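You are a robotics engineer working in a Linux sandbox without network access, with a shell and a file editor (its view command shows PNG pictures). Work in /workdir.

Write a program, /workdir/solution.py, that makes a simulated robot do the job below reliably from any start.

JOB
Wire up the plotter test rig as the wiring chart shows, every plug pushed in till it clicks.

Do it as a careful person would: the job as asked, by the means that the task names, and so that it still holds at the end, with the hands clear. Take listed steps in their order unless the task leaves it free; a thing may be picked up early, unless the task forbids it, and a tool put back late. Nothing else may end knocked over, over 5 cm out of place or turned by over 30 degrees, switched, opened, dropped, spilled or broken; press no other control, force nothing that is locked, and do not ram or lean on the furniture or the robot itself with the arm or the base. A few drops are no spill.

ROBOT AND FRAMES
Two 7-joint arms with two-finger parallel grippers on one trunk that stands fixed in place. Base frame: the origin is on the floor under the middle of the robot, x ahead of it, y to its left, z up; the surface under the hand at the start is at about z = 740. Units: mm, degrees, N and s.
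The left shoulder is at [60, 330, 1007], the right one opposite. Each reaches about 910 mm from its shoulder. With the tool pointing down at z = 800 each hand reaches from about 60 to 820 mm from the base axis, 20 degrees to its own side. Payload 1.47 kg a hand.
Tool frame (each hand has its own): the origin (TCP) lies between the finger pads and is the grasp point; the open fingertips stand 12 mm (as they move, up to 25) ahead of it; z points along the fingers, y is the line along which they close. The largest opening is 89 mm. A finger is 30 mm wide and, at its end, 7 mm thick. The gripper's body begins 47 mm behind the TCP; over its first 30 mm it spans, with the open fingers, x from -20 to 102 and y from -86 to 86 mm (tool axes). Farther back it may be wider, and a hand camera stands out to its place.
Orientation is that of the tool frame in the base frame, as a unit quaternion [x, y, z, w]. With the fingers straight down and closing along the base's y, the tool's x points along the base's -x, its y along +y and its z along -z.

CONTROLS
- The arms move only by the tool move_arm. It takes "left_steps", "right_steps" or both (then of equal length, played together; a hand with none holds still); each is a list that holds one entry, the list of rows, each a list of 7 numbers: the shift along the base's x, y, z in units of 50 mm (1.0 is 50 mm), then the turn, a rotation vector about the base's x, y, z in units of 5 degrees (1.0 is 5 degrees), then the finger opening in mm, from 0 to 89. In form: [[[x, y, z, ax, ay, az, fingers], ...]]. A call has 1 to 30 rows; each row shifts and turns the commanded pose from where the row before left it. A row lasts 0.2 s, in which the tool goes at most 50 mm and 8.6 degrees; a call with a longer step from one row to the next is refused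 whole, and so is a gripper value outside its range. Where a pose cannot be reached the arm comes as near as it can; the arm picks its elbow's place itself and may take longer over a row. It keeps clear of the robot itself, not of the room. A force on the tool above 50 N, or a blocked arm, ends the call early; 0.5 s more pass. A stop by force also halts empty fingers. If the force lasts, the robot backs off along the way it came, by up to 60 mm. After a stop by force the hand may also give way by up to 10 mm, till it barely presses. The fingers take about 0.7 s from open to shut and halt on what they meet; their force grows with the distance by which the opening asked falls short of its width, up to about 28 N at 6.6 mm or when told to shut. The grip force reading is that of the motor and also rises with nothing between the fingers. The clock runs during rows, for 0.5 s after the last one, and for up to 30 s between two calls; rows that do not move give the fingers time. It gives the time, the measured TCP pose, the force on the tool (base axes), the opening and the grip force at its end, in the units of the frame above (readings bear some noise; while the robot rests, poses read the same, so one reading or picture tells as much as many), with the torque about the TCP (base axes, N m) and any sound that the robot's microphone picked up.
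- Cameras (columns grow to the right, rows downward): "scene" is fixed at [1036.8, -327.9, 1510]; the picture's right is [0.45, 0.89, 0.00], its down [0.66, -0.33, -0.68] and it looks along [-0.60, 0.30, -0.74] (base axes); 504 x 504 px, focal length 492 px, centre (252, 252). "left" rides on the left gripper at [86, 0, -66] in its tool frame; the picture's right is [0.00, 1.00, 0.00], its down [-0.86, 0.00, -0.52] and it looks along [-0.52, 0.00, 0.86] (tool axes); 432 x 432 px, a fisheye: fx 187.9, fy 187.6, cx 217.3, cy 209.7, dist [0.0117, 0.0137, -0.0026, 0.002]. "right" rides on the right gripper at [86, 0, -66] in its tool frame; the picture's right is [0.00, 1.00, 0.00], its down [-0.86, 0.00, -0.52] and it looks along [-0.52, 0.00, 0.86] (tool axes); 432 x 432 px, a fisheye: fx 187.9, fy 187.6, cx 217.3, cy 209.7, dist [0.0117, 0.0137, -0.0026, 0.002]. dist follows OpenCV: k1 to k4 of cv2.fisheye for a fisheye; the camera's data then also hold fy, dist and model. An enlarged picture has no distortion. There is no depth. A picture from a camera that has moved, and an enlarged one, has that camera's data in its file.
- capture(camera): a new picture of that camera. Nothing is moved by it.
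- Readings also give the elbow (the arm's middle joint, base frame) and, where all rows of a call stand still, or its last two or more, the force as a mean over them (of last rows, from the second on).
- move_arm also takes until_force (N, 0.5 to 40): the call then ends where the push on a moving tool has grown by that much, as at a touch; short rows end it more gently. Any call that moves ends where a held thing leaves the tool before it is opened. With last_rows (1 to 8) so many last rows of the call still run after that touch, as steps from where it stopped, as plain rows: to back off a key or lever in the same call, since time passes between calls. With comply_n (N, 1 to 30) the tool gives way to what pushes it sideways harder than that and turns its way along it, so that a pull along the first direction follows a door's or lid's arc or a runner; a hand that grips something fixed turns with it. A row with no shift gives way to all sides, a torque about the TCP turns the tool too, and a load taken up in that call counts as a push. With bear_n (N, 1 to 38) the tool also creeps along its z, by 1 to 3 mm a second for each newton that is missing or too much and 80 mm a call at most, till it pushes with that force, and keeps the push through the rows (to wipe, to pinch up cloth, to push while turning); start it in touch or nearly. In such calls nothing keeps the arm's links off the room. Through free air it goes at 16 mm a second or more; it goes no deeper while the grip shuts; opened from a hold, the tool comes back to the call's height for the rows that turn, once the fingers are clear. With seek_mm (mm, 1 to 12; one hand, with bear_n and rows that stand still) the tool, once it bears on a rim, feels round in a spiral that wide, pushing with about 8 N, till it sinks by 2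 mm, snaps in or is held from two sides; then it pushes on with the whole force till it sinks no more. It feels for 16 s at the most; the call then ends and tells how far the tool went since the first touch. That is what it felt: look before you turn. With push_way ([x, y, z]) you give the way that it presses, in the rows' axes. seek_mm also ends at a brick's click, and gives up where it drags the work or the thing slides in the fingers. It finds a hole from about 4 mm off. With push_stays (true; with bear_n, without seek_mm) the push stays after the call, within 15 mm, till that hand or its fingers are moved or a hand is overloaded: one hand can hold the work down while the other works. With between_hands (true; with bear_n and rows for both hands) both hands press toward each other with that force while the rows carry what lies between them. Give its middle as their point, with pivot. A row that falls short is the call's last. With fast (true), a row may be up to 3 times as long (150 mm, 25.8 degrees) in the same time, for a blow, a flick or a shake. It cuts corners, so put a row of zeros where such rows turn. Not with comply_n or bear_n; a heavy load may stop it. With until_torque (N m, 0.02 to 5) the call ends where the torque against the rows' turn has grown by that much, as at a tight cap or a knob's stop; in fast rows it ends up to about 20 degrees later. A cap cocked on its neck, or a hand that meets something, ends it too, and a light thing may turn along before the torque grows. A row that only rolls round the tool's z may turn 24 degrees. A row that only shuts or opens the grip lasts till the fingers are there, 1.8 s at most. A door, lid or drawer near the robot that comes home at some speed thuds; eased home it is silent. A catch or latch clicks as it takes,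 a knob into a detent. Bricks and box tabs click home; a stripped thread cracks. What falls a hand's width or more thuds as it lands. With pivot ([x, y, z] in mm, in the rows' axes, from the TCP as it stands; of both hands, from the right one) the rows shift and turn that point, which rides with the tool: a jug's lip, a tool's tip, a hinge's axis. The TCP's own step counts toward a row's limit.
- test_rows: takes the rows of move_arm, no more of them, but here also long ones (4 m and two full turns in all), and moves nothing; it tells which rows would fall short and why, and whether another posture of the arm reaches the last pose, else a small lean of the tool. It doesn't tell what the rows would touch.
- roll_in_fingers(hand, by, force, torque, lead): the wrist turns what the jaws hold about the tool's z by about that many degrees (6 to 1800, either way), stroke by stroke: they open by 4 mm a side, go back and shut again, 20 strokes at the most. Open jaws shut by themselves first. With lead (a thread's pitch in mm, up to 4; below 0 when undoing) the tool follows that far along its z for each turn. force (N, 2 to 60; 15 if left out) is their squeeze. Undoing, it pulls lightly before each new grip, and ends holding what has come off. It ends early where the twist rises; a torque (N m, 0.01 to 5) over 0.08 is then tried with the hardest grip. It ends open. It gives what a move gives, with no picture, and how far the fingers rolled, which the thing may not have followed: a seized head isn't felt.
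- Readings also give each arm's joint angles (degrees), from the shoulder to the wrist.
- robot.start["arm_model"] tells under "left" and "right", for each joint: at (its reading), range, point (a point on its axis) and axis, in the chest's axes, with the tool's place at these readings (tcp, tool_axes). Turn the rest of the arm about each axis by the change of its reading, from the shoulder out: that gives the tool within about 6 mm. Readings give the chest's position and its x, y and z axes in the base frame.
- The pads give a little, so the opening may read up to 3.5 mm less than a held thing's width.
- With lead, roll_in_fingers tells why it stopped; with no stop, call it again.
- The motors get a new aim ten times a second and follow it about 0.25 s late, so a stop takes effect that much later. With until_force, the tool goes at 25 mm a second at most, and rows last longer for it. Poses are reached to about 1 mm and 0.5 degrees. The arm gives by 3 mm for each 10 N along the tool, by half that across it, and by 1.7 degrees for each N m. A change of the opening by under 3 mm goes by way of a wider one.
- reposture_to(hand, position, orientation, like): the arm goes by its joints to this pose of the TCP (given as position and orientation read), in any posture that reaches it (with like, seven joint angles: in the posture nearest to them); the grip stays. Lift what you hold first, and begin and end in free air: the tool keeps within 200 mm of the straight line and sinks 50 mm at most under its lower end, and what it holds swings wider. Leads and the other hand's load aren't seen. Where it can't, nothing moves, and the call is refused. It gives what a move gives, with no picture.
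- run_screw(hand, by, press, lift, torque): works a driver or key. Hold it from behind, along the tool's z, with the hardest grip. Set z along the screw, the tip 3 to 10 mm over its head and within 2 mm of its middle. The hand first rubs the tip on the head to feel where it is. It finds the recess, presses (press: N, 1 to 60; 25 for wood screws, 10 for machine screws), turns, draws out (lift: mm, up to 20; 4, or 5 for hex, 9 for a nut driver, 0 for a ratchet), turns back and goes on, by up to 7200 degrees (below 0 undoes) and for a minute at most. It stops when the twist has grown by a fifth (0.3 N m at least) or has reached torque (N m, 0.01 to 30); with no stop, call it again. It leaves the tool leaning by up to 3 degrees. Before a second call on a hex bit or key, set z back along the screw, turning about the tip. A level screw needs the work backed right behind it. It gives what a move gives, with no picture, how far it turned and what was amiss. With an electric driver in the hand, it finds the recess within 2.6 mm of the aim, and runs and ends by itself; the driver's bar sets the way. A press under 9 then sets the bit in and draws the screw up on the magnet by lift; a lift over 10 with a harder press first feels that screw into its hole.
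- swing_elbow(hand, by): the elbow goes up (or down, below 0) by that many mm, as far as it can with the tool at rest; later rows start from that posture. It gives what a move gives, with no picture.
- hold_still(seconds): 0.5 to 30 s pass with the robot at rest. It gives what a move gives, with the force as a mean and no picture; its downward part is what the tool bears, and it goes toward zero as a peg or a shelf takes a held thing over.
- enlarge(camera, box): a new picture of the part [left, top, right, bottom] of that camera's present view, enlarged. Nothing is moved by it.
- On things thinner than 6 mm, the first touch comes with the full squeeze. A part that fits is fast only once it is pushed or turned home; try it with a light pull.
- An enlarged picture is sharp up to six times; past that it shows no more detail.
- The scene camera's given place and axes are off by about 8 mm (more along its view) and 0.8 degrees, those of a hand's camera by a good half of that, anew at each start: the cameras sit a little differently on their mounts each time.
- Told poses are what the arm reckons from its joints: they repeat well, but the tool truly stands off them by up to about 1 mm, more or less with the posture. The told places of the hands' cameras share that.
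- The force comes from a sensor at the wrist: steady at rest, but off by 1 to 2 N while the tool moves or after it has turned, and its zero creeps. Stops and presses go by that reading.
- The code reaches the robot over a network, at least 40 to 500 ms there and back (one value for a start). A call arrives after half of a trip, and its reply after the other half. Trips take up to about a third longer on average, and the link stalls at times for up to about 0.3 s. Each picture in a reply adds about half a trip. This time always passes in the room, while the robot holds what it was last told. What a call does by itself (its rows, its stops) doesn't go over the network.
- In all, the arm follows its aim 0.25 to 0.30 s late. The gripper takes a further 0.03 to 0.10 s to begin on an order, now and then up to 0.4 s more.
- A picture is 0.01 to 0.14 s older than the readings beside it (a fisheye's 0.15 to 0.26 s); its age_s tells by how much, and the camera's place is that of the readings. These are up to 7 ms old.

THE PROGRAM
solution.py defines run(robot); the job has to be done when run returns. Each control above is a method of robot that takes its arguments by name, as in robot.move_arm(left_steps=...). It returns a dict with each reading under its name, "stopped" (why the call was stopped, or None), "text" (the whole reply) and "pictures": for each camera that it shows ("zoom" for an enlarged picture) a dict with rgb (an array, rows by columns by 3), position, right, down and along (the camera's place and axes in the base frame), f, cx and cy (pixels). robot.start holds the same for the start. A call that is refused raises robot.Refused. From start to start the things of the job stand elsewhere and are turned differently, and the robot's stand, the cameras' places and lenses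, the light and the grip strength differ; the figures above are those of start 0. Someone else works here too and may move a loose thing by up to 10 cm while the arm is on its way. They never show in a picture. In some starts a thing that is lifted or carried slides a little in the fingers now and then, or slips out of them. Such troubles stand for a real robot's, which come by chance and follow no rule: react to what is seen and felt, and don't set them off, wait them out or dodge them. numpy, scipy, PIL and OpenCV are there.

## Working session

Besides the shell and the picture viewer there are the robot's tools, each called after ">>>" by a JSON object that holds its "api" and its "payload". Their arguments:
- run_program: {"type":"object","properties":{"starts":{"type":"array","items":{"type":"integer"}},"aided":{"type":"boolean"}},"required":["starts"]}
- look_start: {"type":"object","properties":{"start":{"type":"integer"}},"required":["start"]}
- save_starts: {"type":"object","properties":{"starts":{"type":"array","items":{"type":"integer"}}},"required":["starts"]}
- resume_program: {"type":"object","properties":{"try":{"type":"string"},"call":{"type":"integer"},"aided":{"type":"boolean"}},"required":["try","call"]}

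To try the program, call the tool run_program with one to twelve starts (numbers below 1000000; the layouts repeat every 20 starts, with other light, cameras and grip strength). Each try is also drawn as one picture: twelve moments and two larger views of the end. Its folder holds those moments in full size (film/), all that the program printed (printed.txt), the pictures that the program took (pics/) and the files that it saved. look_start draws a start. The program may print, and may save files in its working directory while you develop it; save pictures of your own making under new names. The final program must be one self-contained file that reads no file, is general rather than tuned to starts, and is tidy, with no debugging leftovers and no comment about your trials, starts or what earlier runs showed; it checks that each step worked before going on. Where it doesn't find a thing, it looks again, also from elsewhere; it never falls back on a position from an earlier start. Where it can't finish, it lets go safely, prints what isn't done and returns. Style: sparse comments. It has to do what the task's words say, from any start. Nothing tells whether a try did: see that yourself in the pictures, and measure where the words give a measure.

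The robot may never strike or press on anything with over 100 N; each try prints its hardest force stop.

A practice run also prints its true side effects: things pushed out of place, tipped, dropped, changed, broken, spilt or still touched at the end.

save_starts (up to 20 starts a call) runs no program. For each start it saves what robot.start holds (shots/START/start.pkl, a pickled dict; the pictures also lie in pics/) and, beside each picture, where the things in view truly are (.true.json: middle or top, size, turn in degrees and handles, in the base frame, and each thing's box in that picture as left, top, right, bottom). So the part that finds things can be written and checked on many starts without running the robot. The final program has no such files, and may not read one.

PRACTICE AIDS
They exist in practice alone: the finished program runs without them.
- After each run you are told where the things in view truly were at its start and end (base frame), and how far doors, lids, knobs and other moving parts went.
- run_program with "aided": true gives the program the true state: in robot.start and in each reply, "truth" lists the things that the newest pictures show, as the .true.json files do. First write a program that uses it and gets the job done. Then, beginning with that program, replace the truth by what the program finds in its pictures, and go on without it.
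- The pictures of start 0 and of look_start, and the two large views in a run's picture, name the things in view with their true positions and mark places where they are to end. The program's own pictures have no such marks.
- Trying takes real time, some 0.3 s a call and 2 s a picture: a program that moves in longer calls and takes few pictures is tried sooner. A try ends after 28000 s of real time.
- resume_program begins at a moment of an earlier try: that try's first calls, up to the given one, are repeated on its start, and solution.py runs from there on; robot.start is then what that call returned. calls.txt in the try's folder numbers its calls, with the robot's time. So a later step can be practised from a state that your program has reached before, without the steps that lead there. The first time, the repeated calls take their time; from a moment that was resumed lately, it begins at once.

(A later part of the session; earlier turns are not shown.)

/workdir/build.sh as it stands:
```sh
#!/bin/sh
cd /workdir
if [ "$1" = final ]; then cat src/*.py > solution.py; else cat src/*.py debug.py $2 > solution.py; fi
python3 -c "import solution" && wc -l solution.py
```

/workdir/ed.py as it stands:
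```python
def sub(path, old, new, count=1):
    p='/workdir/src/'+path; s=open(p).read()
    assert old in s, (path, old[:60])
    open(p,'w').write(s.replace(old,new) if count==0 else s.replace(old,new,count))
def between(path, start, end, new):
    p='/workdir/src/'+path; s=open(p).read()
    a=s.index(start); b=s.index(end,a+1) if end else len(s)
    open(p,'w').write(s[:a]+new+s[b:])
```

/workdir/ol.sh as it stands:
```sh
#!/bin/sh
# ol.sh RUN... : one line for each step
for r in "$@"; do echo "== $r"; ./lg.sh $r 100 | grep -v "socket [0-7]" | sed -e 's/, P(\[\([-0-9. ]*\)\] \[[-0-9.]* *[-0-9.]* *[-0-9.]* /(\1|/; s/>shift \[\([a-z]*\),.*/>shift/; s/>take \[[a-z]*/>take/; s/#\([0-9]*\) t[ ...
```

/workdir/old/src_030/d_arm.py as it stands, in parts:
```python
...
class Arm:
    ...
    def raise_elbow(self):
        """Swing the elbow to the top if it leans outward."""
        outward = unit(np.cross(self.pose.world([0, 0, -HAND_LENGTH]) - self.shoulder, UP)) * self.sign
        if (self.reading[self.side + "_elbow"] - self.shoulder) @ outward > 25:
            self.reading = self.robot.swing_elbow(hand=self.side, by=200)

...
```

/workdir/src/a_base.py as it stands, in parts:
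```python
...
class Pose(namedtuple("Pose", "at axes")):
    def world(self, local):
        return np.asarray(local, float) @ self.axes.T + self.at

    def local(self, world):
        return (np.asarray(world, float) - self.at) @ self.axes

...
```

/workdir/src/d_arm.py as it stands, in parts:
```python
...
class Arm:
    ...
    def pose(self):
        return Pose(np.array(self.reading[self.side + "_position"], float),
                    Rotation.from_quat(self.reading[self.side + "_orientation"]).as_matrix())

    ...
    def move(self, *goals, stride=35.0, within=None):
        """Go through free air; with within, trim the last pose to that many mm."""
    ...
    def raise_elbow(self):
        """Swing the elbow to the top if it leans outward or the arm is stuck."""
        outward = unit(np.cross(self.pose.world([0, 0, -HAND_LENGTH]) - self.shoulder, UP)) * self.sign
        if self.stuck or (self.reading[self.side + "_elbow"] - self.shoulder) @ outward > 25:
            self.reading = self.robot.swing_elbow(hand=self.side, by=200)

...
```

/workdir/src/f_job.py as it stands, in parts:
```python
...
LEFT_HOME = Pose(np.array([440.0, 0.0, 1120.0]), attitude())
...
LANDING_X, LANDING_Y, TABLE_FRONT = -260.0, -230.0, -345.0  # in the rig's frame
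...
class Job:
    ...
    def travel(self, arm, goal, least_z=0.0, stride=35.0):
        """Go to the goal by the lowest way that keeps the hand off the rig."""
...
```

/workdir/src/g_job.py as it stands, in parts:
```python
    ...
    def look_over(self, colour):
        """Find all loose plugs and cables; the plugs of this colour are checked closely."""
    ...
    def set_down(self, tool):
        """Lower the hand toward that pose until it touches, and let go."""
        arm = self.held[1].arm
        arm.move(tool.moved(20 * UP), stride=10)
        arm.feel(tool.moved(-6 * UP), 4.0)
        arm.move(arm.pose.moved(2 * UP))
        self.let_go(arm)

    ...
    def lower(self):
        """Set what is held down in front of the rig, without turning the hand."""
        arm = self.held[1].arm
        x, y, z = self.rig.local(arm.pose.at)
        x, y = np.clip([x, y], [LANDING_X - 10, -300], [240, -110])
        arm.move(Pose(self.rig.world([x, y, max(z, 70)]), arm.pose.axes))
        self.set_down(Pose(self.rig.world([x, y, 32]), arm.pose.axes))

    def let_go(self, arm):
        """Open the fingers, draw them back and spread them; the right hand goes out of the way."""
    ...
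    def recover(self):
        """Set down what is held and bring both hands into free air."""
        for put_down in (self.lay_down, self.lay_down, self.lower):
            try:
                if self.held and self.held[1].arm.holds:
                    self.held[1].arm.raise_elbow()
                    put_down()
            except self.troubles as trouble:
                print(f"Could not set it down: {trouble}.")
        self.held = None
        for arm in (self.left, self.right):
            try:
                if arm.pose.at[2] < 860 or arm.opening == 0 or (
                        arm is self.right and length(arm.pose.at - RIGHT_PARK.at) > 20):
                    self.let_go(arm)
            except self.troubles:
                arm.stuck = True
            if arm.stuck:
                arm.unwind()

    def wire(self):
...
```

```bash
cd /workdir && cat src/f_job.py && cat src/e_grip.py && cat debug.py && cat eres.py && cat mkres.py
```

```text
# ---------------------------------------------------------------- the job

LOOKOUTS = [(480, 0, 1080), (450, 150, 1130), (450, -130, 1080), (570, 20, 1130)]
SURVEY_ANGLES = [(0, 25, 0), (35, 20, 0), (0, 10, -20), (0, -5, 0), (0, 10, 30), (-35, 20, 0)]
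LEFT_HOME = Pose(np.array([440.0, 0.0, 1120.0]), attitude())
LEFT_PARK = Pose(np.array([330.0, 440.0, 1130.0]), attitude(20))
RIGHT_PARK = Pose(np.array([330.0, -540.0, 1080.0]), attitude(60))
SEATED = Pose(np.array([0.0, -BODY_END - 0.5, SOCKET_Z]), np.eye(3))
LANDING_X, LANDING_Y, TABLE_FRONT = -260.0, -230.0, -345.0  # in the rig's frame
HANGING = 475.0  # how far a lead hangs down from one end
STANDOFF, MOST_STEPS, MOST_SETBACKS = 31.0, 100, 20


class Job:
    """Sockets 0 to 3 are the controller's and 4 to 7 the devices', each from left to right."""

    def __init__(self, robot):
        self.troubles = (Trouble, robot.Refused, ValueError, cv2.error)
        self.left, self.right = Arm(robot, "left", LEFT_HOME), Arm(robot, "right", RIGHT_PARK)
        self.rig = None
        self.xs = CONTROLLER_X
        self.wanted = {}
        self.seated = set()
        self.lying = {colour: [] for colour in COLOURS}
        self.cables = {}
        self.held = None
        self.on_top = None
        self.tried = []
        self.setbacks = dict.fromkeys(COLOURS, 0)

    # ------------------------------------------------------------ where things are

    def seat(self, socket, back=0.0):
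        """The pose of a plug that is home in the socket, or that much short of it."""
        return self.rig.then(SEATED.moved([self.xs[socket], -back, 0]))

    def placed(self, x, y, z, yaw=0.0):
        return self.rig.then(Pose(np.array([x, y, z], float), turn([0, 0, yaw])))

    def sockets_of(self, colour):
        """The lead's socket on the controller and that on its device."""
        return sorted(socket for socket in self.wanted if self.wanted[socket] == colour)

    def seated_of(self, colour):
        return [socket for socket in self.sockets_of(colour) if socket in self.seated]

    def obstacles(self, lying=False, but=None):
        boxes = [(self.rig, (-295, -8, -20), (295, 100, 9)), (self.rig, (-83, 0, 0), (83, 80, 78)),
                 (self.rig, (-75, 10, 0), (75, 70, 88)),
                 (chart_plane(self.rig), (-290, 0, -20), (290, 310, 10))]
        for x in self.xs[4:]:
            boxes += [(self.rig, (x - 30, 0, 0), (x + 30, 80, 67)), (self.rig, (x - 26, 9, 0), (x + 26, 70, 131))]
        plugs = [(self.seat(socket), 20) for socket in self.seated]
        if lying:
            plugs += [(plug, 2) for found in self.lying.values() for plug in found]
        for plug, stub in plugs:
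            if but is None or length(plug.at - but.at) > 11:
                boxes += [(plug, (-8, -BODY_END, -6.5), (8, BODY_END, 6.5)),
                          (plug, (-4.5, BOOT_END - stub, -4), (4.5, NOSE_END, 4))]
        return Obstacles(boxes)

    def travel(self, arm, goal, least_z=0.0, stride=35.0):
        """Go to the goal by the lowest way that keeps the hand off the rig."""
        if arm is self.left and arm.spare(goal) < 90:
            arm.raise_elbow()  # stretched out, the upper arm passes close by the chart
        obstacles, start, opening = self.obstacles(), arm.pose, max(arm.opening, arm.gap)
        needed = min(10, *(obstacles.room(end, opening) - 1 for end in (start, goal)))
        for z in np.maximum([0, 860, 900, 940, 990, 1060], least_z):
            way = [end.moved(max(z - end.at[2], 0) * UP) for end in (start, goal)] + [goal]
            way = way[bool(start.at[2] >= z):3 - bool(goal.at[2] >= z)]
            if all(obstacles.room(pose, opening) > needed for pose in arm.path(way, 15)):
                return arm.move(*way, stride=stride)
        raise Trouble("there is no free way for the hand")

    def lookout(self, x=0.0):
        """The pose from which the left camera looks straight down on the leads."""
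        return self.rig.then(Pose(np.array([x, -30.0, 230.0]), attitude(0, -31)))

    def face_corners(self, left, right):
        return self.rig.world(lattice([left, right], [0], [SOCKET_Z - 20, SOCKET_Z + 35]))

    def view_from(self, x, angles):
        """Look at the rig's front there, with the hand rolled further if the arm is too short."""
        (yaw, tilt, roll), point = angles, front_of(self.rig, x).at
        poses = [self.left.viewpoint(point, self.rig.axes @ attitude(yaw, tilt, roll + more), 220)
                 for more in range(0, 46, 5)]
        self.travel(self.left, next((pose for pose in poses if self.left.spare(pose) > 15), poses[-1]))

    # ------------------------------------------------------------ survey

    def find_rig(self):
        for place in LOOKOUTS:
            self.left.move(Pose(np.array(place, float), attitude()))
            self.rig = find_board(self.left.capture())
            if self.rig is not None:
                self.travel(self.left, self.lookout())
                self.rig = find_board(self.left.capture()) or self.rig
                return
        raise Trouble("the rig was not found")

    def measure_rig(self):
        """Find the controller's sockets from all sides, which also shows how the camera sits."""
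        sightings = []
        for angles in SURVEY_ANGLES:
            self.view_from(0, angles)
            view = self.left.look_at(self.face_corners(-95, 95))
            sightings += [(view, i, uv) for i, uv in find_controller_sockets(view, self.rig).items()]
            if len(sightings) >= 4:
                self.rig, self.left.fix, miss = adjust(self.rig, sightings)
        if len(sightings) < 12 or miss > 1:
            raise Trouble("the controller's sockets were not found")

    def read_rig(self):
        """Find the devices' sockets; gives the labels of all eight sockets."""
        numbers, devices = {}, {}
        for x, angles in ((0, (0, 25, 0)), (-90, (15, 20, 0)), (90, (-25, 20, 0)), (0, (0, 12, 0))):
            self.view_from(x, angles)
            if len(numbers) < 4:
                view = self.left.look_at(self.face_corners(-95, 95))
                labels = {i: socket_label(view, self.rig, at, True) for i, at in enumerate(CONTROLLER_X)}
                numbers.update({i: label for i, label in labels.items() if label is not None})
            for side in (-1, 1):
                if x * side >= 0 and len(devices) < 4:
                    view = self.left.look_at(self.face_corners(100 * side, 290 * side))
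                    for at in find_device_sockets(view, self.rig):
                        label = socket_label(view, self.rig, at, False)
                        if label is not None and all(abs(at - other) > 30 for other in devices):
                            devices[at] = label
            if len(numbers) == 4 and len(devices) == 4:
                self.xs = np.concatenate([CONTROLLER_X, sorted(devices)])
                return [numbers[i] for i in range(4)], [devices[at] for at in sorted(devices)]
        raise Trouble("not all sockets and their labels were found")

    def read_chart(self, numbers, names):
        corners = chart_plane(self.rig).world(lattice([-260, 0, 260], [60, 280], [0]))
        for x, y, tilt in ((0, 60, 20), (-60, 20, 25), (30, 0, 25), (-20, 90, 15)):
            self.travel(self.left, self.rig.then(Pose(np.array([x - 20, y, 360.0]), attitude(0, tilt))))
            rows = chart_rows(self.left.look_at(corners), self.rig)
            if len(rows) == 4:
                starts = pair_off([ends[0] for ends in rows.values()], numbers)
                finishes = pair_off([ends[1] for ends in rows.values()], names)
                if starts and finishes:
                    for colour, start, finish in zip(rows, starts, finishes):
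                        self.wanted[int(start)] = self.wanted[4 + int(finish)] = colour
                    return
        raise Trouble("the chart could not be read")

    def survey(self):
        self.right.unwind()
        self.left.unwind()
        for last in (False, False, True):
            try:
                self.find_rig()
                self.measure_rig()
                return self.read_chart(*self.read_rig())
            except self.troubles:
                if last:
                    raise
                if self.rig is not None:
                    self.recover()


# ---------------------------------------------------------------- grips

# hold is the pose of the gripped thing in the tool frame
Grip = namedtuple("Grip", "arm tool opening hold width")
SIDE_POINTS = lattice([0], np.linspace(-12, 12, 9), np.linspace(-5.5, 5.5, 6))
PLUG, CABLE = (PLUG_WIDTH, PLUG_HEIGHT), (CABLE_WIDTH, CABLE_WIDTH)
PLUG_DIAGONAL, TOPPLING_ROLL = 20.4, 52.0


def hold_of(ahead, deep, tilt=0.0, roll=0.0, yaw=0.0):
    """The hold on a plug that is ahead of the fingers' middle by so much."""
    return Pose(np.array([-ahead, 0.0, deep]), attitude(yaw, tilt, roll).T)


def tool_for(plug, hold):
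    return plug.then(hold.inverse())


def pad_share(hold):
    """The share of the plug's side that lies on the pads."""
    x, _, z = hold.world(SIDE_POINTS).T
    return np.mean((np.abs(x) < FINGER_HALF - 0.5) & (z < FINGERTIP - 1))


def table_grip(arm, thing, size, floor, ahead, tilt, askew, slack, flip):
    """A grip on a lying thing of that width and height, the lowest fingertip floor above the table."""
    width, height = size
    flip += 180 * (arm.side == "right")
    axes = attitude(heading(thing.axes[:, 1]) + askew + flip, tilt)
    opening = width + 2 * slack + 32 * np.sin(np.radians(abs(askew)))
    tips = np.array([[ahead - FINGER_HALF, 0, FINGERTIP], [ahead + FINGER_HALF, 0, FINGERTIP]])
    deep = (floor - height / 2 - (tips @ axes[2]).min()) / -axes[2, 2]
    middle = np.array([*thing.at[:2], TABLE_Z + height / 2])
    tool = Pose(middle - axes @ [-ahead, 0, deep], axes)
    return Grip(arm, tool, opening, hold_of(ahead, deep, tilt, 0, flip), width)


def fouls(grip, own, others):
    """Whether the fingers would meet a cable; only the lead's own may be between them."""
    points = np.vstack([own, others])
    x, y, z = grip.tool.local(points + CABLE_WIDTH / 2 * UP).T
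    margin = np.where(points[:, 2] > TABLE_Z + 6, 4.0, 1.0)
    outer = grip.opening / 2 + np.where(z > 18, 7, 13.5)
    met = (z < FINGERTIP) & (np.abs(x) < FINGER_HALF + margin) & (np.abs(y) < outer + margin)
    met[:len(own)] &= np.abs(y[:len(own)]) > min(9, grip.opening / 2)
    return met.sum() > 2


def by_cost(options, ideal, weights):
    return options[np.argsort(np.abs(options - ideal) @ weights, kind="stable")]


# floor, ahead, tilt, askew, slack, flip
PLUGGING_GRIPS = by_cost(lattice([2, 5.5], [8, 11, 14], range(-5, 26, 5), [-20, -10, 0, 10, 20], [3, 6], [0]),
                         [2, 11, 0, 0, 6, 0], [1.5, 1, 0.4, 0.5, 1.2, 0])
SHIFTING_GRIPS = by_cost(lattice([1.5, 5.5], [-12, -6, 0, 6, 12, 17], range(-40, 41, 10), [-24, -12, 0, 12, 24],
                                 [3, 7], [0, 180]),
                         [1.5, 0, 0, 0, 7, 0], [1.5, 0.4, 0.3, 0.5, 1.2, 0.01])
CABLE_GRIPS = by_cost(lattice([0], [0], range(-50, 51, 10), [-20, 0, 20], [4, 8, 14], [0, 180]),
                      [0, 0, 0, 0, 14, 0], [0, 0, 0.3, 0.6, 1.2, 0.01])


# ---- development only
import time as _time, traceback as _tb, builtins as _b, pickle as _pk
np.set_printoptions(precision=1, suppress=True, linewidth=200)
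_LOG = []
_N = [0]
def _log(*a):
    _LOG.append(" ".join(str(x) for x in a))
def _fmt(x):
    if isinstance(x, Pose):
        return f"P({x.at} {turn_vector(x.axes)})"
    if isinstance(x, Grip):
        return f"G({x.arm.side} {x.tool.at} {x.arm.angles(x.tool.axes)} o{x.opening:.0f} h{x.hold.at} sp{x.arm.spare(x.tool):.0f})"
    if callable(x): return "fn"
    if isinstance(x, Arm): return x.side
    if isinstance(x, View): return "V"
    if isinstance(x, (list, tuple)): return "[" + ", ".join(_fmt(i) for i in x) + "]"
    if isinstance(x, np.ndarray) and x.size > 12: return "A"
    if isinstance(x, float): return f"{x:.2f}"
    return str(x)
_D = [0]
def _wrap(cls, name):
    f = getattr(cls, name, None)
    if f is None: return
    def g(self, *a, **k):
        _log("  " * _D[0] + f">{name}", _fmt(a))
        _D[0] += 1
        try:
            r = f(self, *a, **k)
        except Exception as e:
            _log("  " * _D[0] + f"!{name}", e)
            raise
        finally:
            _D[0] -= 1
        if r is not None: _log("  " * _D[0] + f"<{name}", _fmt(r))
        return r
    setattr(cls, name, g)
for _n in [n for n in vars(Job) if callable(getattr(Job, n)) and not n.startswith("_") and n not in
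           "seat placed sockets_of seated_of obstacles travel lookout face_corners view_from fits_socket free_grips is_far leads_to_do read_chart read_rig plugs_in cables_in other_cables fixed_cables future_cables tries clear_places hold_for upright is_right_one overview".split()]:
    _wrap(Job, _n)
_fit = fit_plug
def fit_plug(*a, **k):
    r = _fit(*a, **k)
    if _LOG and _LOG[-1].lstrip().startswith("fits"): _LOG[-1] += f" {r[1]:.2f}"
    else: _log("  " * _D[0] + f"fits {r[1]:.2f}")
    return r
class _Robot:
    def __init__(s, r): s._r = r; s.start = r.start; s.Refused = r.Refused
    def __getattr__(s, n):
        def g(**k):
            _N[0] += 1
            r = getattr(s._r, n)(**k)
            if n == "move_arm":
                for h in ("left", "right"):
                    if np.linalg.norm(r[h + "_contact_force"]) > 22: print("FORCE", _N[0], h, r[h + "_contact_force"])
                h = "left" if "left_steps" in k else "right"
                rows = k[h + "_steps"][0]
                if len(rows) > 1 or any(rows[0][:6]) or r["stopped"] or r.get("heard") or abs(r[h + "_finger_gap"] - rows[0][6]) > 2:
                    _log("  " * _D[0] + f"#{_N[0]} t{r['clock']:.0f} {h[0]} n{len(rows)}", r[h + "_position"], "F", r[h + "_contact_force"], "g", r[h + "_finger_gap"],
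                         [x for x in k if not x.endswith("steps")] or "", (r["stopped"] or "")[:150], r.get("heard") or "", r.get(f"the {h} tool went since the first touch") or "",
                         "el", [round(v) for v in r[h + "_elbow"]])
            else:
                _log("  " * _D[0] + f"#{_N[0]} {n}", (r["left_position"], r["left_elbow"], r["stopped"], r["left_finger_gap"]) if n == "swing_elbow" else "")
            return r
        return g
_init = Job.__init__
_J = []
def _i(self, robot):
    _init(self, robot); _J.append(self)
Job.__init__ = _i
MOST_STEPS = 45
_run = run
def run(robot):
    try:
        _run(_Robot(robot))
    except Exception:
        print(_tb.format_exc()[-900:])
    j = _J[0]
    print("seated", sorted(j.seated), "t", round(j.left.reading["clock"]))
    _log("rig", _fmt(j.rig), j.xs, j.left.fix.round(2).tolist(), j.wanted)
    open("log.txt", "w").write("\n".join(_LOG) + "\n")
    _pk.dump(dict(rig=j.rig and tuple(j.rig), xs=j.xs, fix=j.left.fix, wanted=j.wanted), open("state.pkl", "wb"))

def _exp(robot):
    start = dict(robot.move_arm(left_steps=[[[0,0,0,0,0,0,89.0 if robot.start["left_finger_gap"] > 10 else 0.0]]]))
    start["pictures"] = {side: robot.capture(camera=side)["pictures"][side] for side in ("left", "right")}
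    robot.start = start
    job = Job(robot)
    job.rig = Pose(np.array([545.7543696062601, 64.30665245301589, 739.6832806116142]), np.array([[0.9999930616918856, 0.0037251265869244227, 0.0], [-0.003725126586924422, 0.9999930616918857, 0.0], [0.0, 0.0, 1.0]]))
    job.xs = np.array([-60.0, -20.0, 20.0, 60.0, -234.48309049010277, -144.67038191854954, 144.6682575941086, 234.66758610308176])
    job.left.fix = np.array([0.10952756205726942, 3.2189872534814046, -9.02271541137073, -0.23543336016828786, 0.14528612143914976, -0.13523370013082803])
    job.wanted = {2: 'red', 4: 'red', 0: 'yellow', 5: 'yellow', 3: 'green', 6: 'green', 1: 'blue', 7: 'blue'}
    job.seated = set()
    if start["clock"] > 70:
        job.left.opening, job.left.stuck = 0.0, True
        job.cables = {c: np.zeros((0, 3)) for c in COLOURS}
        job.held = "blue", Grip(job.left, None, 32, hold_of(0, 22.4, 0, 0, 180), 4.5)
        if start["clock"] > 72.5:
            def no(): raise Trouble("test")
            job.lay_down = no
        job.recover()
    else:
        global CABLE_GRIPS
        CABLE_GRIPS = CABLE_GRIPS[CABLE_GRIPS[:, 5] > 0]
        job.advance("blue")
    print(job.left.reading["left_joint angles"])
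    job.look_over("blue")
_run = _exp
import sys,pickle
s=pickle.load(open(f'runs/{sys.argv[1]}/state.pkl','rb'))
open('eres.py','w').write(f'''
def _exp(robot):
    start = dict(robot.move_arm(left_steps=[[[0,0,0,0,0,0,float(min(robot.start["left_finger_gap"], 89))]]]))
    start["pictures"] = {{side: robot.capture(camera=side)["pictures"][side] for side in ("left", "right")}}
    robot.start = start
    job = Job(robot)
    job.rig = Pose(np.array({s['rig'][0].tolist()}), np.array({s['rig'][1].tolist()}))
    job.xs = np.array({s['xs'].tolist()})
    job.left.fix = np.array({s['fix'].tolist()})
    job.wanted = {s['wanted']}
    job.seated = {sys.argv[2]}
    job.wire()
    job.travel(job.left, job.lookout(), 900)
_run = _exp
''')
```

```bash
cd /workdir && ls runs | tail -12 && for r in 035 036 037; do ls -d runs/*$r*; done; cat olc.sh
```

```text
031_start204
031_start205
031_start206
031_start207
031_start208
031_start209
032_start204
033_start204
034_start204
035_start204
036_start204
037_start204
runs/035_start204
runs/036_start204
runs/037_start204
#!/bin/sh
./ol.sh "$@" | sed -e 's/take([^)]*)/take/g; s/ plug_in / in/g; s/ unplug [^;]*; pop#[0-9]* / un/g; s/ recover//; s/!advance//' | tr '\n' ' ' | sed 's/==/\n==/g; s/>adv//g'; echo
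```

```bash
cd /workdir && cat > p34.py <<'EOF'
from ed import *
sub('src/d_arm.py', '"""Swing the elbow to the top if it leans outward or the arm is stuck."""', '"""Swing the elbow to the top if it leans outward."""')
sub('src/d_arm.py', 'if self.stuck or (self.reading[self.side + "_elbow"]', 'if (self.reading[self.side + "_elbow"]')
sub('src/g_job.py', '''                    self.held[1].arm.raise_elbow()
''', '')
sub('src/g_job.py', '''        """Set what is held down in front of the rig, without turning the hand."""
        arm = self.held[1].arm
        x, y, z = self.rig.local(arm.pose.at)
        x, y = np.clip([x, y], [LANDING_X - 10, -300], [240, -110])
        arm.move(Pose(self.rig.world([x, y, max(z, 70)]), arm.pose.axes))
        self.set_down(Pose(self.rig.world([x, y, 32]), arm.pose.axes))
''', '''        """Lay what is held down in front of the rig, on a slant and without turning the hand."""
        arm = self.held[1].arm
        x, y, z = self.rig.local(arm.pose.at)
        y, end = np.clip(y, -280, -110), np.clip(x + 0.7 * z, -150, 150)
        arm.move(Pose(self.rig.world([x, y, max(z, 70)]), arm.pose.axes))
        self.set_down(Pose(self.rig.world([end, y, 32]), arm.pose.axes))
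''')
EOF
cat ed.py; python3 p34.py && diff -r old/src_030 src; for r in 035 036; do head -3 runs/${r}_start204/calls.txt; wc -l runs/${r}_start204/calls.txt; cat runs/${r}_start204/printed.txt | head; head -8 runs/${r}_start204/log.txt; done; grep -n "7[0-9]\.[0-9]" runs/031_start204/calls.txt | head -12 | cut -c1-200
```

```text
def sub(path, old, new, count=1):
    p='/workdir/src/'+path; s=open(p).read()
    assert old in s, (path, old[:60])
    open(p,'w').write(s.replace(old,new) if count==0 else s.replace(old,new,count))
def between(path, start, end, new):
    p='/workdir/src/'+path; s=open(p).read()
    a=s.index(start); b=s.index(end,a+1) if end else len(s)
    open(p,'w').write(s[:a]+new+s[b:])
1 3.7 s reposture_to
2 6.6 s reposture_to
3 7.8 s move_arm
71 runs/035_start204/calls.txt
Could not set it down: test.
Could not set it down: test.
[6.5, 89.6, 103.6, 102.3, -86.7, 103.2, -172.7]
Traceback (most recent call last):
  File "solution.py", line 1550, in run
    _run(_Robot(robot))
    ~~~~^^^^^^^^^^^^^^^
  File "solution.py", line 1582, in _exp
    job.look_over("blue")
    ~~~~~~~~~~~~~^^^^^^^^
#1 t73 l n1 [283.9, -164.6, 1061.3] F [0.1, -0.1, -0.3] g 3.3     el [303, 172, 1076]
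#2 capture 
#3 capture 
>recover []
  #4 swing_elbow ([284.2, -164.4, 1061.7], [304.1, 176.0, 1080.9], None, 3.3)
  #5 swing_elbow ([284.2, -164.4, 1061.7], [304.1, 176.0, 1080.9], None, 3.3)
  #6 swing_elbow ([284.1, -164.5, 1061.6], [304.1, 176.0, 1080.9], None, 3.3)
  >lower []
1 3.7 s reposture_to
2 6.6 s reposture_to
3 7.8 s move_arm
72 runs/036_start204/calls.txt
Could not set it down: test.
Could not set it down: test.
[6.4, 89.7, 103.7, 102.5, -86.7, 103.3, -172.5]
Traceback (most recent call last):
  File "solution.py", line 1550, in run
    _run(_Robot(robot))
    ~~~~^^^^^^^^^^^^^^^
  File "solution.py", line 1582, in _exp
    job.look_over("blue")
    ~~~~~~~~~~~~~^^^^^^^^
#1 t74 l n1 [283.7, -164.6, 1061.7] F [-0.1, 0.1, -0.3] g 3.3     el [303, 172, 1076]
#2 capture 
#3 capture 
>recover []
  #4 swing_elbow ([283.8, -164.5, 1061.9], [303.9, 177.0, 1082.0], None, 3.3)
  #5 swing_elbow ([283.8, -164.5, 1062.1], [303.9, 177.0, 1082.0], None, 3.3)
  #6 swing_elbow ([283.8, -164.5, 1062.1], [303.9, 177.0, 1082.0], None, 3.3)
  >lower []
55:55 71.4 s move_arm
56:56 73.2 s move_arm
57:57 76.0 s move_arm
58:58 77.0 s move_arm
59:59 77.9 s move_arm
60:60 78.9 s move_arm
128:128 170.8 s move_arm
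129:129 172.5 s move_arm
130:130 173.9 s move_arm
131:131 175.2 s move_arm
132:132 179.2 s move_arm
198:198 270.2 s move_armTraceback (most recent call last):
  File "/workdir/p34.py", line 2, in <module>
    sub('src/d_arm.py', '"""Swing the elbow to the top if it leans outward or the arm is stuck."""', '"""Swing the elbow to the top if it leans outward."""')
    ~~~^^^^^^^^^^^^^^^^^^^^^^^^^^^^^^^^^^^^^^^^^^^^^^^^^^^^^^^^^^^^^^^^^^^^^^^^^^^^^^^^^^^^^^^^^^^^^^^^^^^^^^^^^^^^^^^^^^^^^^^^^^^^^^^^^^^^^^^^^^^^^^^^^^^^^^
  File "/workdir/ed.py", line 2, in sub
    p='/workdir/src/'+path; s=open(p).read()
                              ~~~~^^^
FileNotFoundError: [Errno 2] No such file or directory: '/workdir/src/src/d_arm.py'
```

```bash
cd /workdir && sed -i "s#'src/#'#" p34.py && python3 p34.py && diff -r old/src_030 src; sed -i 's/start\["clock"\] > 72.5/start["clock"] > 70.5/' eres.py; ./build.sh dev eres.py; sed -n 50,58p runs/031_start204/calls.txt; sed -n 55,60p runs/036_start204/calls.txt
```

```text
diff -r old/src_030/d_arm.py src/d_arm.py
7c7,8
< HAND_LENGTH, WRIST_OFFSET, ARM_LENGTH, WRIST_RANGE = 247.0, 76.0, 640.0, 160.0
---
> HAND_LENGTH, WRIST_OFFSET, ARM_LENGTH = 247.0, 76.0, 640.0
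> WRIST_RANGE, EASY_TWIST = 160.0, 125.0
diff -r old/src_030/g_job.py src/g_job.py
210a211,218
>     def lower(self):
>         """Lay what is held down in front of the rig, on a slant and without turning the hand."""
>         arm = self.held[1].arm
>         x, y, z = self.rig.local(arm.pose.at)
>         y, end = np.clip(y, -280, -110), np.clip(x + 0.7 * z, -150, 150)
>         arm.move(Pose(self.rig.world([x, y, max(z, 70)]), arm.pose.axes))
>         self.set_down(Pose(self.rig.world([end, y, 32]), arm.pose.axes))
> 
233c241
<         """The pose, fingers straight down, that has the held thing about there and so headed."""
---
>         """The pose, fingers straight down, that has the held thing there and about so headed."""
236c244,246
<         return Pose(tool.at, attitude(grip.arm.angles(tool.axes)[0]))
---
>         twist = grip.arm.twist(tool)
>         excess = twist - np.clip(twist, -EASY_TWIST, EASY_TWIST)
>         return Pose(tool.at, attitude(grip.arm.angles(tool.axes)[0] - excess))
445c455
<         for _ in range(2):
---
>         for put_down in (self.lay_down, self.lay_down, self.lower):
448c458
<                     self.lay_down()
---
>                     put_down()
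1582 solution.py
50 59.2 s move_arm
51 59.4 s enlarge
52 60.9 s move_arm
53 62.5 s move_arm
54 63.8 s move_arm
55 71.4 s move_arm
56 73.2 s move_arm
57 76.0 s move_arm
58 77.0 s move_arm
55 71.4 s move_arm
56 73.2 s move_arm
57 74.2 s move_arm
58 74.4 s capture
59 74.7 s capture
60 75.8 s swing_elbow
```

```bash
cd /workdir && python3 - <<'EOF'
s=open('eres.py').read()
s=s.replace('''    job.look_over("blue")''','''    del job.lay_down
    job.wire()
    job.travel(job.left, LEFT_HOME)''')
open('eres.py','w').write(s)
EOF
./build.sh dev eres.py
```

```text
1584 solution.py
```

>>> {"api": "resume_program", "payload": {"try": "031_start204", "call": 55, "aided": true}}

```text
start 204: the program ran to its end; ended at 641 s after 420 calls; force stops 0; side effects: none; picture: runs/038_start204/film.png
truly, at the start (base frame, mm): yellow lead middle [666.0, -185.0, 744.0]; yellow plug middle [576.0, -94.0, 747.0], turned 28.0 degrees; yellow plug middle [632.0, -59.0, 747.0], turned 30.0 degrees; blue lead middle [286.0, -174.0, 743.0]; blue plug middle [320.0, -49.0, 746.0], turned -30.0 degrees; blue plug middle [377.0, -82.0, 746.0], turned -30.0 degrees; red lead middle [662.0, -160.0, 744.0]; red plug middle [714.0, -41.0, 746.0], turned -39.0 degrees; red plug middle [767.0, -84.0, 746.0], turned -38.0 degrees; green lead middle [402.0, -136.0, 743.0]; green plug middle [437.0, -9.0, 746.0], turned -36.0 degrees; green plug middle [491.0, -48.0, 746.0], turned -36.0 degrees; wiring chart middle [530.0, 245.0, 873.0], turned 1.0 degrees
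truly, at the end (base frame, mm): yellow lead middle [450.0, -72.0, 760.0]; yellow plug middle [400.0, 51.0, 779.0], turned 0.0 degrees; yellow plug middle [485.0, 51.0, 778.0], turned 0.0 degrees; blue lead middle [653.0, -59.0, 758.0]; blue plug middle [525.0, 51.0, 778.0], turned 1.0 degrees; blue plug middle [779.0, 51.0, 778.0], turned -3.0 degrees; red lead middle [438.0, -60.0, 759.0]; red plug middle [311.0, 51.0, 778.0], turned 1.0 degrees; red plug middle [564.0, 51.0, 778.0], turned -2.0 degrees; green lead middle [651.0, -72.0, 759.0]; green plug middle [605.0, 51.0, 779.0], turned -1.0 degrees; green plug middle [689.0, 51.0, 778.0], turned -2.0 degrees; wiring chart middle [530.0, 245.0, 873.0], turned 1.0 degrees
Could not set it down: test.
Could not set it down: test.
Could not set it down: the left arm did not get there (it fell short).
[37.9, 6.4, 3.2, 84.1, -0.1, 89.6, -48.9]
seated [0, 1, 2, 3, 4, 5, 6, 7] t 641
```

```bash
cd /workdir && head -22 runs/038_start204/log.txt | cut -c1-200; sed -n 48,58p runs/031_start204/calls.txt >/dev/null; grep -n "hoist" -A8 runs/037_start204/log.txt | head -14 | cut -c1-200
```

```text
#1 t73 l n1 [283.9, -164.6, 1061.3] F [0.1, -0.1, -0.3] g 3.3     el [303, 172, 1076]
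#2 capture 
#3 capture 
>recover []
  >lower []
    #4 t75 l n1 [283.8, -164.6, 1061.4] F [-0.3, 0.0, -0.1] g 3.3     el [303, 172, 1077]
    >set_down [P([ 509.  -165.4  771.7] [139.8 113.4   0. ])]
      #5 t76 l n30 [287.0, -163.7, 1058.6] F [-0.3, 0.1, 0.0] g 3.3     el [303, 171, 1071]
      #6 t77 l n6 [292.2, -162.3, 1049.1] F [-0.4, 0.2, -0.3] g 3.3     el [311, 188, 1080]
      !set_down the left arm did not get there (it fell short)
    !lower the left arm did not get there (it fell short)
  >let_go [left]
    #8 t79 l n3 [293.4, -161.8, 1055.2] F [-0.3, 0.0, -0.3] g 13.2     el [309, 187, 1084]
    !let_go the left arm did not get there (it fell short)
  #9 reposture_to 
>wire []
  >advance [blue]
    >pick [blue, 1]
      >look_over [blue]
        #10 t85 l n6 [545.3, 34.4, 970.3] F [-0.8, -0.3, -0.2] g 88.8     el [157, 288, 1285]
        #12 enlarge 
        #13 enlarge 
40:        >hoist [240.82]
41-          #24 t80 l n30 [278.6, -167.1, 1062.0] F [0.4, -0.3, -0.5] g 3.6     el [102, 220, 1281]
42-          #25 t82 l n2 [284.7, -164.2, 1062.5] F [0.5, -0.4, -0.8] g 3.6     el [102, 221, 1281]
43-          #26 t84 l n10 [284.7, -164.2, 1062.5] F [0.2, -0.4, -0.8] g 3.6     el [102, 221, 1281]
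44-          #27 t90 l n24 [488.8, -165.6, 796.9] F [-0.1, -0.2, 0.1] g 3.6     el [206, 125, 1166]
45-          >set_down [P([ 489.6 -165.5  766.1] [141.9 110.7   0. ])]
46-            #28 t91 l n2 [490.5, -165.1, 785.8] F [-0.2, 0.0, 0.0] g 3.6     el [208, 123, 1161]
47-            #29 t93 l n6 [489.1, -165.0, 765.5] F [0.7, -0.4, 0.5] g 3.6 ['until_force'] stopped in row 6 (left hand): the force on the tool changed by as much as was asked; the commanded pose now 
48-            #30 t94 l n1 [489.1, -164.8, 767.5] F [0.6, -0.2, -0.3] g 3.6     el [211, 120, 1154]
```

```bash
cd /workdir && cat > p35.py <<'EOF'
from ed import *
between('g_job.py', '    def lower(self):', '    def let_go(self, arm):', '''    def lower(self):
        """Set what is held down in front of the rig, without turning the hand."""
        arm = self.held[1].arm
        x, y, z = self.rig.local(arm.pose.at)
        x, y = np.clip([x, y], [LANDING_X - 10, -300], [240, -110])
        arm.move(Pose(self.rig.world([x, y, max(z, 70)]), arm.pose.axes))
        self.set_down(Pose(self.rig.world([x, y, 32]), arm.pose.axes))

''')
EOF
python3 p35.py && ./build.sh dev eres.py
```

```text
1584 solution.py
```

>>> {"api": "resume_program", "payload": {"try": "031_start204", "call": 55, "aided": true}}

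```text
start 204: the program ran to its end; ended at 1522 s after 1003 calls; force stops 0; side effects: none; picture: runs/039_start204/film.png
truly, at the start (base frame, mm): yellow lead middle [666.0, -185.0, 744.0]; yellow plug middle [576.0, -94.0, 747.0], turned 28.0 degrees; yellow plug middle [632.0, -59.0, 747.0], turned 30.0 degrees; blue lead middle [286.0, -174.0, 743.0]; blue plug middle [320.0, -49.0, 746.0], turned -30.0 degrees; blue plug middle [377.0, -82.0, 746.0], turned -30.0 degrees; red lead middle [662.0, -160.0, 744.0]; red plug middle [714.0, -41.0, 746.0], turned -39.0 degrees; red plug middle [767.0, -84.0, 746.0], turned -38.0 degrees; green lead middle [402.0, -136.0, 743.0]; green plug middle [437.0, -9.0, 746.0], turned -36.0 degrees; green plug middle [491.0, -48.0, 746.0], turned -36.0 degrees; wiring chart middle [530.0, 245.0, 873.0], turned 1.0 degrees
truly, at the end (base frame, mm): yellow lead middle [447.0, -72.0, 759.0]; yellow plug middle [400.0, 51.0, 779.0], turned 0.0 degrees; yellow plug middle [485.0, 51.0, 779.0], turned -1.0 degrees; blue lead middle [626.0, -11.0, 757.0]; blue plug middle [560.0, 18.0, 750.0], turned 40.0 degrees; blue plug middle [542.0, -26.0, 753.0], turned -114.0 degrees; red lead middle [437.0, -59.0, 759.0]; red plug middle [310.0, 51.0, 778.0], turned 1.0 degrees; red plug middle [564.0, 51.0, 778.0], turned -2.0 degrees; green lead middle [649.0, -72.0, 758.0]; green plug middle [605.0, 51.0, 778.0], turned -1.0 degrees; green plug middle [690.0, 51.0, 778.0], turned -1.0 degrees; wiring chart middle [520.0, 271.0, 874.0], turned -11.0 degrees
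Could not set it down: test.
Could not set it down: test.
[6.5, 89.2, 103.4, 102.3, -86.3, 102.9, -172.6]
Trying again: the left arm did not get there (it fell short).
Trying again: the blue plug was lying on its side.
Could not set it down: the left arm did not get there (it fell short).
Could not set it down: the left arm did not get there (it fell short).
Could not set it down: the left arm did not get there (it fell short).
Trying again: the blue plug was lying on its side.
Trying again: the blue plug was lying on its side.
Trying again: the blue plug was lying on its side.
Trying again: the fingers closed to 18 mm, not 16.
Trying again: the fingers closed to 16 mm, not 4.
Trying again: the fingers closed to 16 mm, not 4.
Trying again: the fingers closed to 20 mm, not 16.
Trying again: the fingers closed to 0 mm, not 4.
Trying again: the fingers closed to 18 mm, not 16.
Trying again: the fingers closed to 20 mm, not 16.
Trying again: the fingers closed to 16 mm, not 4.
Trying again: the plug does not go in.
seated [0, 2, 3, 4, 5, 6] t 1522
```

```bash
cd /workdir && sed -n 1,140p runs/039_start204/log.txt | grep -v "enlarge\|fits\|close_look\|checked_plugs" | cut -c1-190
```

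```text
#1 t73 l n1 [283.9, -164.6, 1061.3] F [0.1, -0.1, -0.3] g 3.3     el [303, 172, 1076]
#2 capture 
#3 capture 
>recover []
  >lower []
    #4 t75 l n1 [283.8, -164.6, 1061.4] F [-0.3, 0.0, -0.1] g 3.3     el [303, 172, 1077]
    >set_down [P([ 283.9 -164.6  771.7] [139.8 113.4   0. ])]
      #5 t81 l n27 [284.2, -164.1, 791.7] F [0.0, 0.2, 0.1] g 3.3     el [346, 252, 979]
      #6 t83 l n6 [283.7, -164.6, 766.6] F [0.2, -0.1, 0.5] g 3.3 ['until_force']    el [347, 255, 981]
      #7 t84 l n1 [283.7, -164.6, 767.7] F [-0.3, -0.1, 0.0] g 3.3     el [347, 255, 982]
      >let_go [left]
        #9 t86 l n3 [283.4, -164.8, 813.3] F [-0.1, -0.3, 0.0] g 13.2     el [347, 251, 1002]
  >let_go [left]
    #11 t89 l n3 [283.5, -164.7, 858.0] F [0.5, -0.6, -0.2] g 80.1     el [345, 247, 1023]
>wire []
  >advance [blue]
    >pick [blue, 1]
      >look_over [blue]
        #13 t92 l n26 [287.7, -162.3, 880.8] F [0.0, 0.0, -0.1] g 88.8     el [343, 239, 1016]
        !look_over the left arm did not get there (it fell short)
      !pick the left arm did not get there (it fell short)
    !advance the left arm did not get there (it fell short)
  >recover []
    #14 reposture_to 
  >advance [blue]
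    >pick [blue, 1]
      >look_over [blue]
        #15 t97 l n6 [544.4, 34.7, 969.0] F [-0.1, -0.3, 0.1] g 88.8   thud, thud  el [157, 287, 1285]
      >plugging_grip [blue, P([ 469.3 -111.5  749.7] [  0.    0.  100.9]), 1]
      <plugging_grip G(left [ 476.2 -107.4  770.2] [120.9   0.   -0. ] o39 h[-8.   0.  23.7] sp112)
      >plugging_grip [blue, P([453.5 -16.4 761.5] [ 0.   0.  23.9]), 1]
      >rearrange [blue, False]
        >fetch [blue]
          >hover [blue, G(right [561.9 -45.6 768.3] [174.4 -20.   -0. ] o20 h[-0.   0.  27.8] sp182)]
            #27 t110 l n17 [330.1, 440.3, 1129.9] F [-0.4, -0.9, 0.2] g 88.8     el [-73, 360, 1271]
            #28 t114 r n17 [559.3, -68.8, 834.8] F [0.4, -0.6, -0.2] g 39.6     el [218, -296, 1257]
          >close_on [blue, G(right [561.9 -45.6 768.3] [174.4 -20.   -0. ] o20 h[-0.   0.  27.8] sp182), 1]
            #31 t116 r n3 [562.0, -52.7, 786.9] F [0.4, -0.4, -0.2] g 20.4     el [246, -287, 1235]
            #32 t118 r n1 [560.6, -52.3, 786.9] F [0.2, -0.4, -0.4] g 20.7     el [245, -286, 1236]
            #33 t119 r n4 [562.3, -45.6, 769.0] F [0.1, 0.0, 0.2] g 20.4 ['until_force']    el [256, -282, 1226]
            #34 t120 r n1 [562.3, -45.5, 769.3] F [-0.1, 0.1, 0.8] g 2.4     el [256, -282, 1226]
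          >hoist [352.81]
            #35 t127 r n30 [451.2, -96.7, 1177.4] F [0.3, 0.0, -0.4] g 2.4     el [102, -304, 1301]
            #36 t130 r n10 [285.0, -143.8, 1177.5] F [0.2, 0.0, -0.3] g 2.4     el [-50, -357, 1282]
            #37 t133 r n10 [285.2, -143.6, 1177.6] F [0.1, -0.1, -0.2] g 2.4     el [-50, -357, 1282]
            #38 t139 r n30 [506.5, -145.0, 813.8] F [-0.2, 0.1, -0.2] g 2.4     el [183, -291, 1275]
            #39 t140 r n1 [514.5, -144.9, 802.3] F [-0.1, -0.2, 0.2] g 2.4     el [195, -288, 1269]
            >set_down [P([ 515.  -145.1  769.8] [127.5 127.    0. ])]
              #40 t142 r n2 [514.4, -144.5, 789.5] F [0.3, 0.0, 0.1] g 2.4     el [202, -286, 1265]
              #41 t144 r n6 [516.1, -145.0, 768.6] F [-0.2, -0.1, 0.8] g 2.4 ['until_force'] stopped in row 6 (right hand): the force on the tool changed by as much as was asked; the command
              #42 t145 r n1 [515.7, -145.1, 770.1] F [-0.1, 0.3, 0.2] g 2.4     el [215, -283, 1257]
              >let_go [right]
                #44 t147 r n3 [515.2, -145.3, 814.8] F [-0.2, 0.0, -0.3] g 12.3     el [190, -291, 1272]
                #46 t153 r n19 [329.4, -540.9, 1080.0] F [0.0, -0.1, 0.1] g 79.5     el [-24, -306, 1292]
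        <fetch True
      <rearrange True
    <pick False
  >advance [blue]
    >pick [blue, 1]
      >look_over [blue]
        #47 t158 l n14 [545.8, 34.5, 970.9] F [-0.4, -0.3, 0.1] g 88.8     el [158, 285, 1284]
      >plugging_grip [blue, P([ 425.2 -216.5  745.9] [ 0.  0. 92.]), 1]
      <plugging_grip G(left [ 440.3 -215.9  768.9] [92. 10. -0.] o28 h[-11.    0.   24.7] sp26)
      >plugging_grip [blue, P([ 281.9 -121.   746.7] [  0.    0.  154.4]), 1]
      <plugging_grip G(left [ 286.6 -111.1  766.7] [154.4   0.   -0. ] o28 h[-11.    0.   20.2] sp220)
      >take [blue, P([ 281.9 -121.   746.7] [  0.    0.  154.4]), fn]
        >plugging_grip [blue, P([ 281.9 -121.   746.7] [  0.    0.  154.4]), 1]
        <plugging_grip G(left [ 286.6 -111.1  766.7] [154.4   0.   -0. ] o28 h[-11.    0.   20.2] sp220)
        >hover [blue, G(left [ 286.6 -111.1  766.7] [154.4   0.   -0. ] o28 h[-11.    0.   20.2] sp220)]
          #59 t172 l n24 [286.3, -110.0, 837.1] F [-0.3, -0.7, 0.2] g 39.6     el [121, 220, 1277]
        >look_again [blue, P([ 281.9 -121.   746.7] [  0.    0.  154.4])]
        <look_again P([ 283.6 -121.8  748.7] [  0.    0.  154.1])
        >plugging_grip [blue, P([ 283.6 -121.8  748.7] [  0.    0.  154.1]), 1]
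        <plugging_grip G(left [ 288.4 -111.9  766.7] [154.1   0.   -0. ] o28 h[-11.    0.   20.2] sp219)
        >close_on [blue, G(left [ 288.4 -111.9  766.7] [154.1   0.   -0. ] o28 h[-11.    0.   20.2] sp219)]
          #64 t176 l n3 [288.6, -111.9, 786.3] F [-0.4, -0.5, 0.0] g 27.6     el [133, 193, 1261]
          #65 t178 l n4 [288.3, -112.0, 767.1] F [0.1, 0.0, 0.0] g 27.6 ['until_force']    el [138, 184, 1254]
          #66 t179 l n1 [289.0, -111.8, 767.0] F [0.1, 0.1, 0.2] g 13.2     el [138, 184, 1255]
        #67 t180 l n3 [288.6, -111.4, 789.7] F [0.0, 0.1, -0.3] g 13.2     el [132, 196, 1263]
      <take False
      !pick the blue plug was lying on its side
    !advance the blue plug was lying on its side
  >recover []
    >lay_down []
      #68 t185 l n27 [285.1, -128.2, 803.7] F [0.5, 0.2, 0.0] g 13.2     el [132, 131, 1216]
      >set_down [P([ 283.1 -135.7  758.6] [-96.   96.4 -47. ])]
        #69 t186 l n9 [285.2, -128.1, 803.6] F [0.5, 0.2, -0.3] g 13.2     el [132, 131, 1216]
        !set_down the left arm did not get there (it fell short)
      !lay_down the left arm did not get there (it fell short)
    >lay_down []
      #70 t187 l n10 [285.2, -128.1, 803.6] F [0.5, 0.3, -0.2] g 13.2     el [132, 131, 1216]
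      !lay_down the left arm did not get there (it fell short)
    >lower []
      #71 t188 l n1 [285.1, -127.6, 809.8] F [0.2, 0.1, -0.3] g 13.2     el [132, 133, 1218]
      >set_down [P([ 285.2 -128.1  771.7] [-135.7   52.5  -17.6])]
        #72 t189 l n2 [284.7, -128.9, 799.5] F [0.2, 0.1, -0.1] g 13.2     el [133, 129, 1214]
        #73 t190 l n7 [284.7, -128.8, 799.6] F [0.0, 0.0, -0.1] g 13.2 ['until_force']    el [133, 129, 1214]
        #74 t191 l n1 [284.9, -128.7, 800.8] F [0.0, 0.0, -0.4] g 13.2     el [133, 129, 1214]
        >let_go [left]
          #76 t193 l n3 [284.9, -128.7, 800.7] F [0.1, 0.1, -0.2] g 23.1     el [133, 129, 1214]
          !let_go the left arm did not get there (it fell short)
        !set_down the left arm did not get there (it fell short)
```

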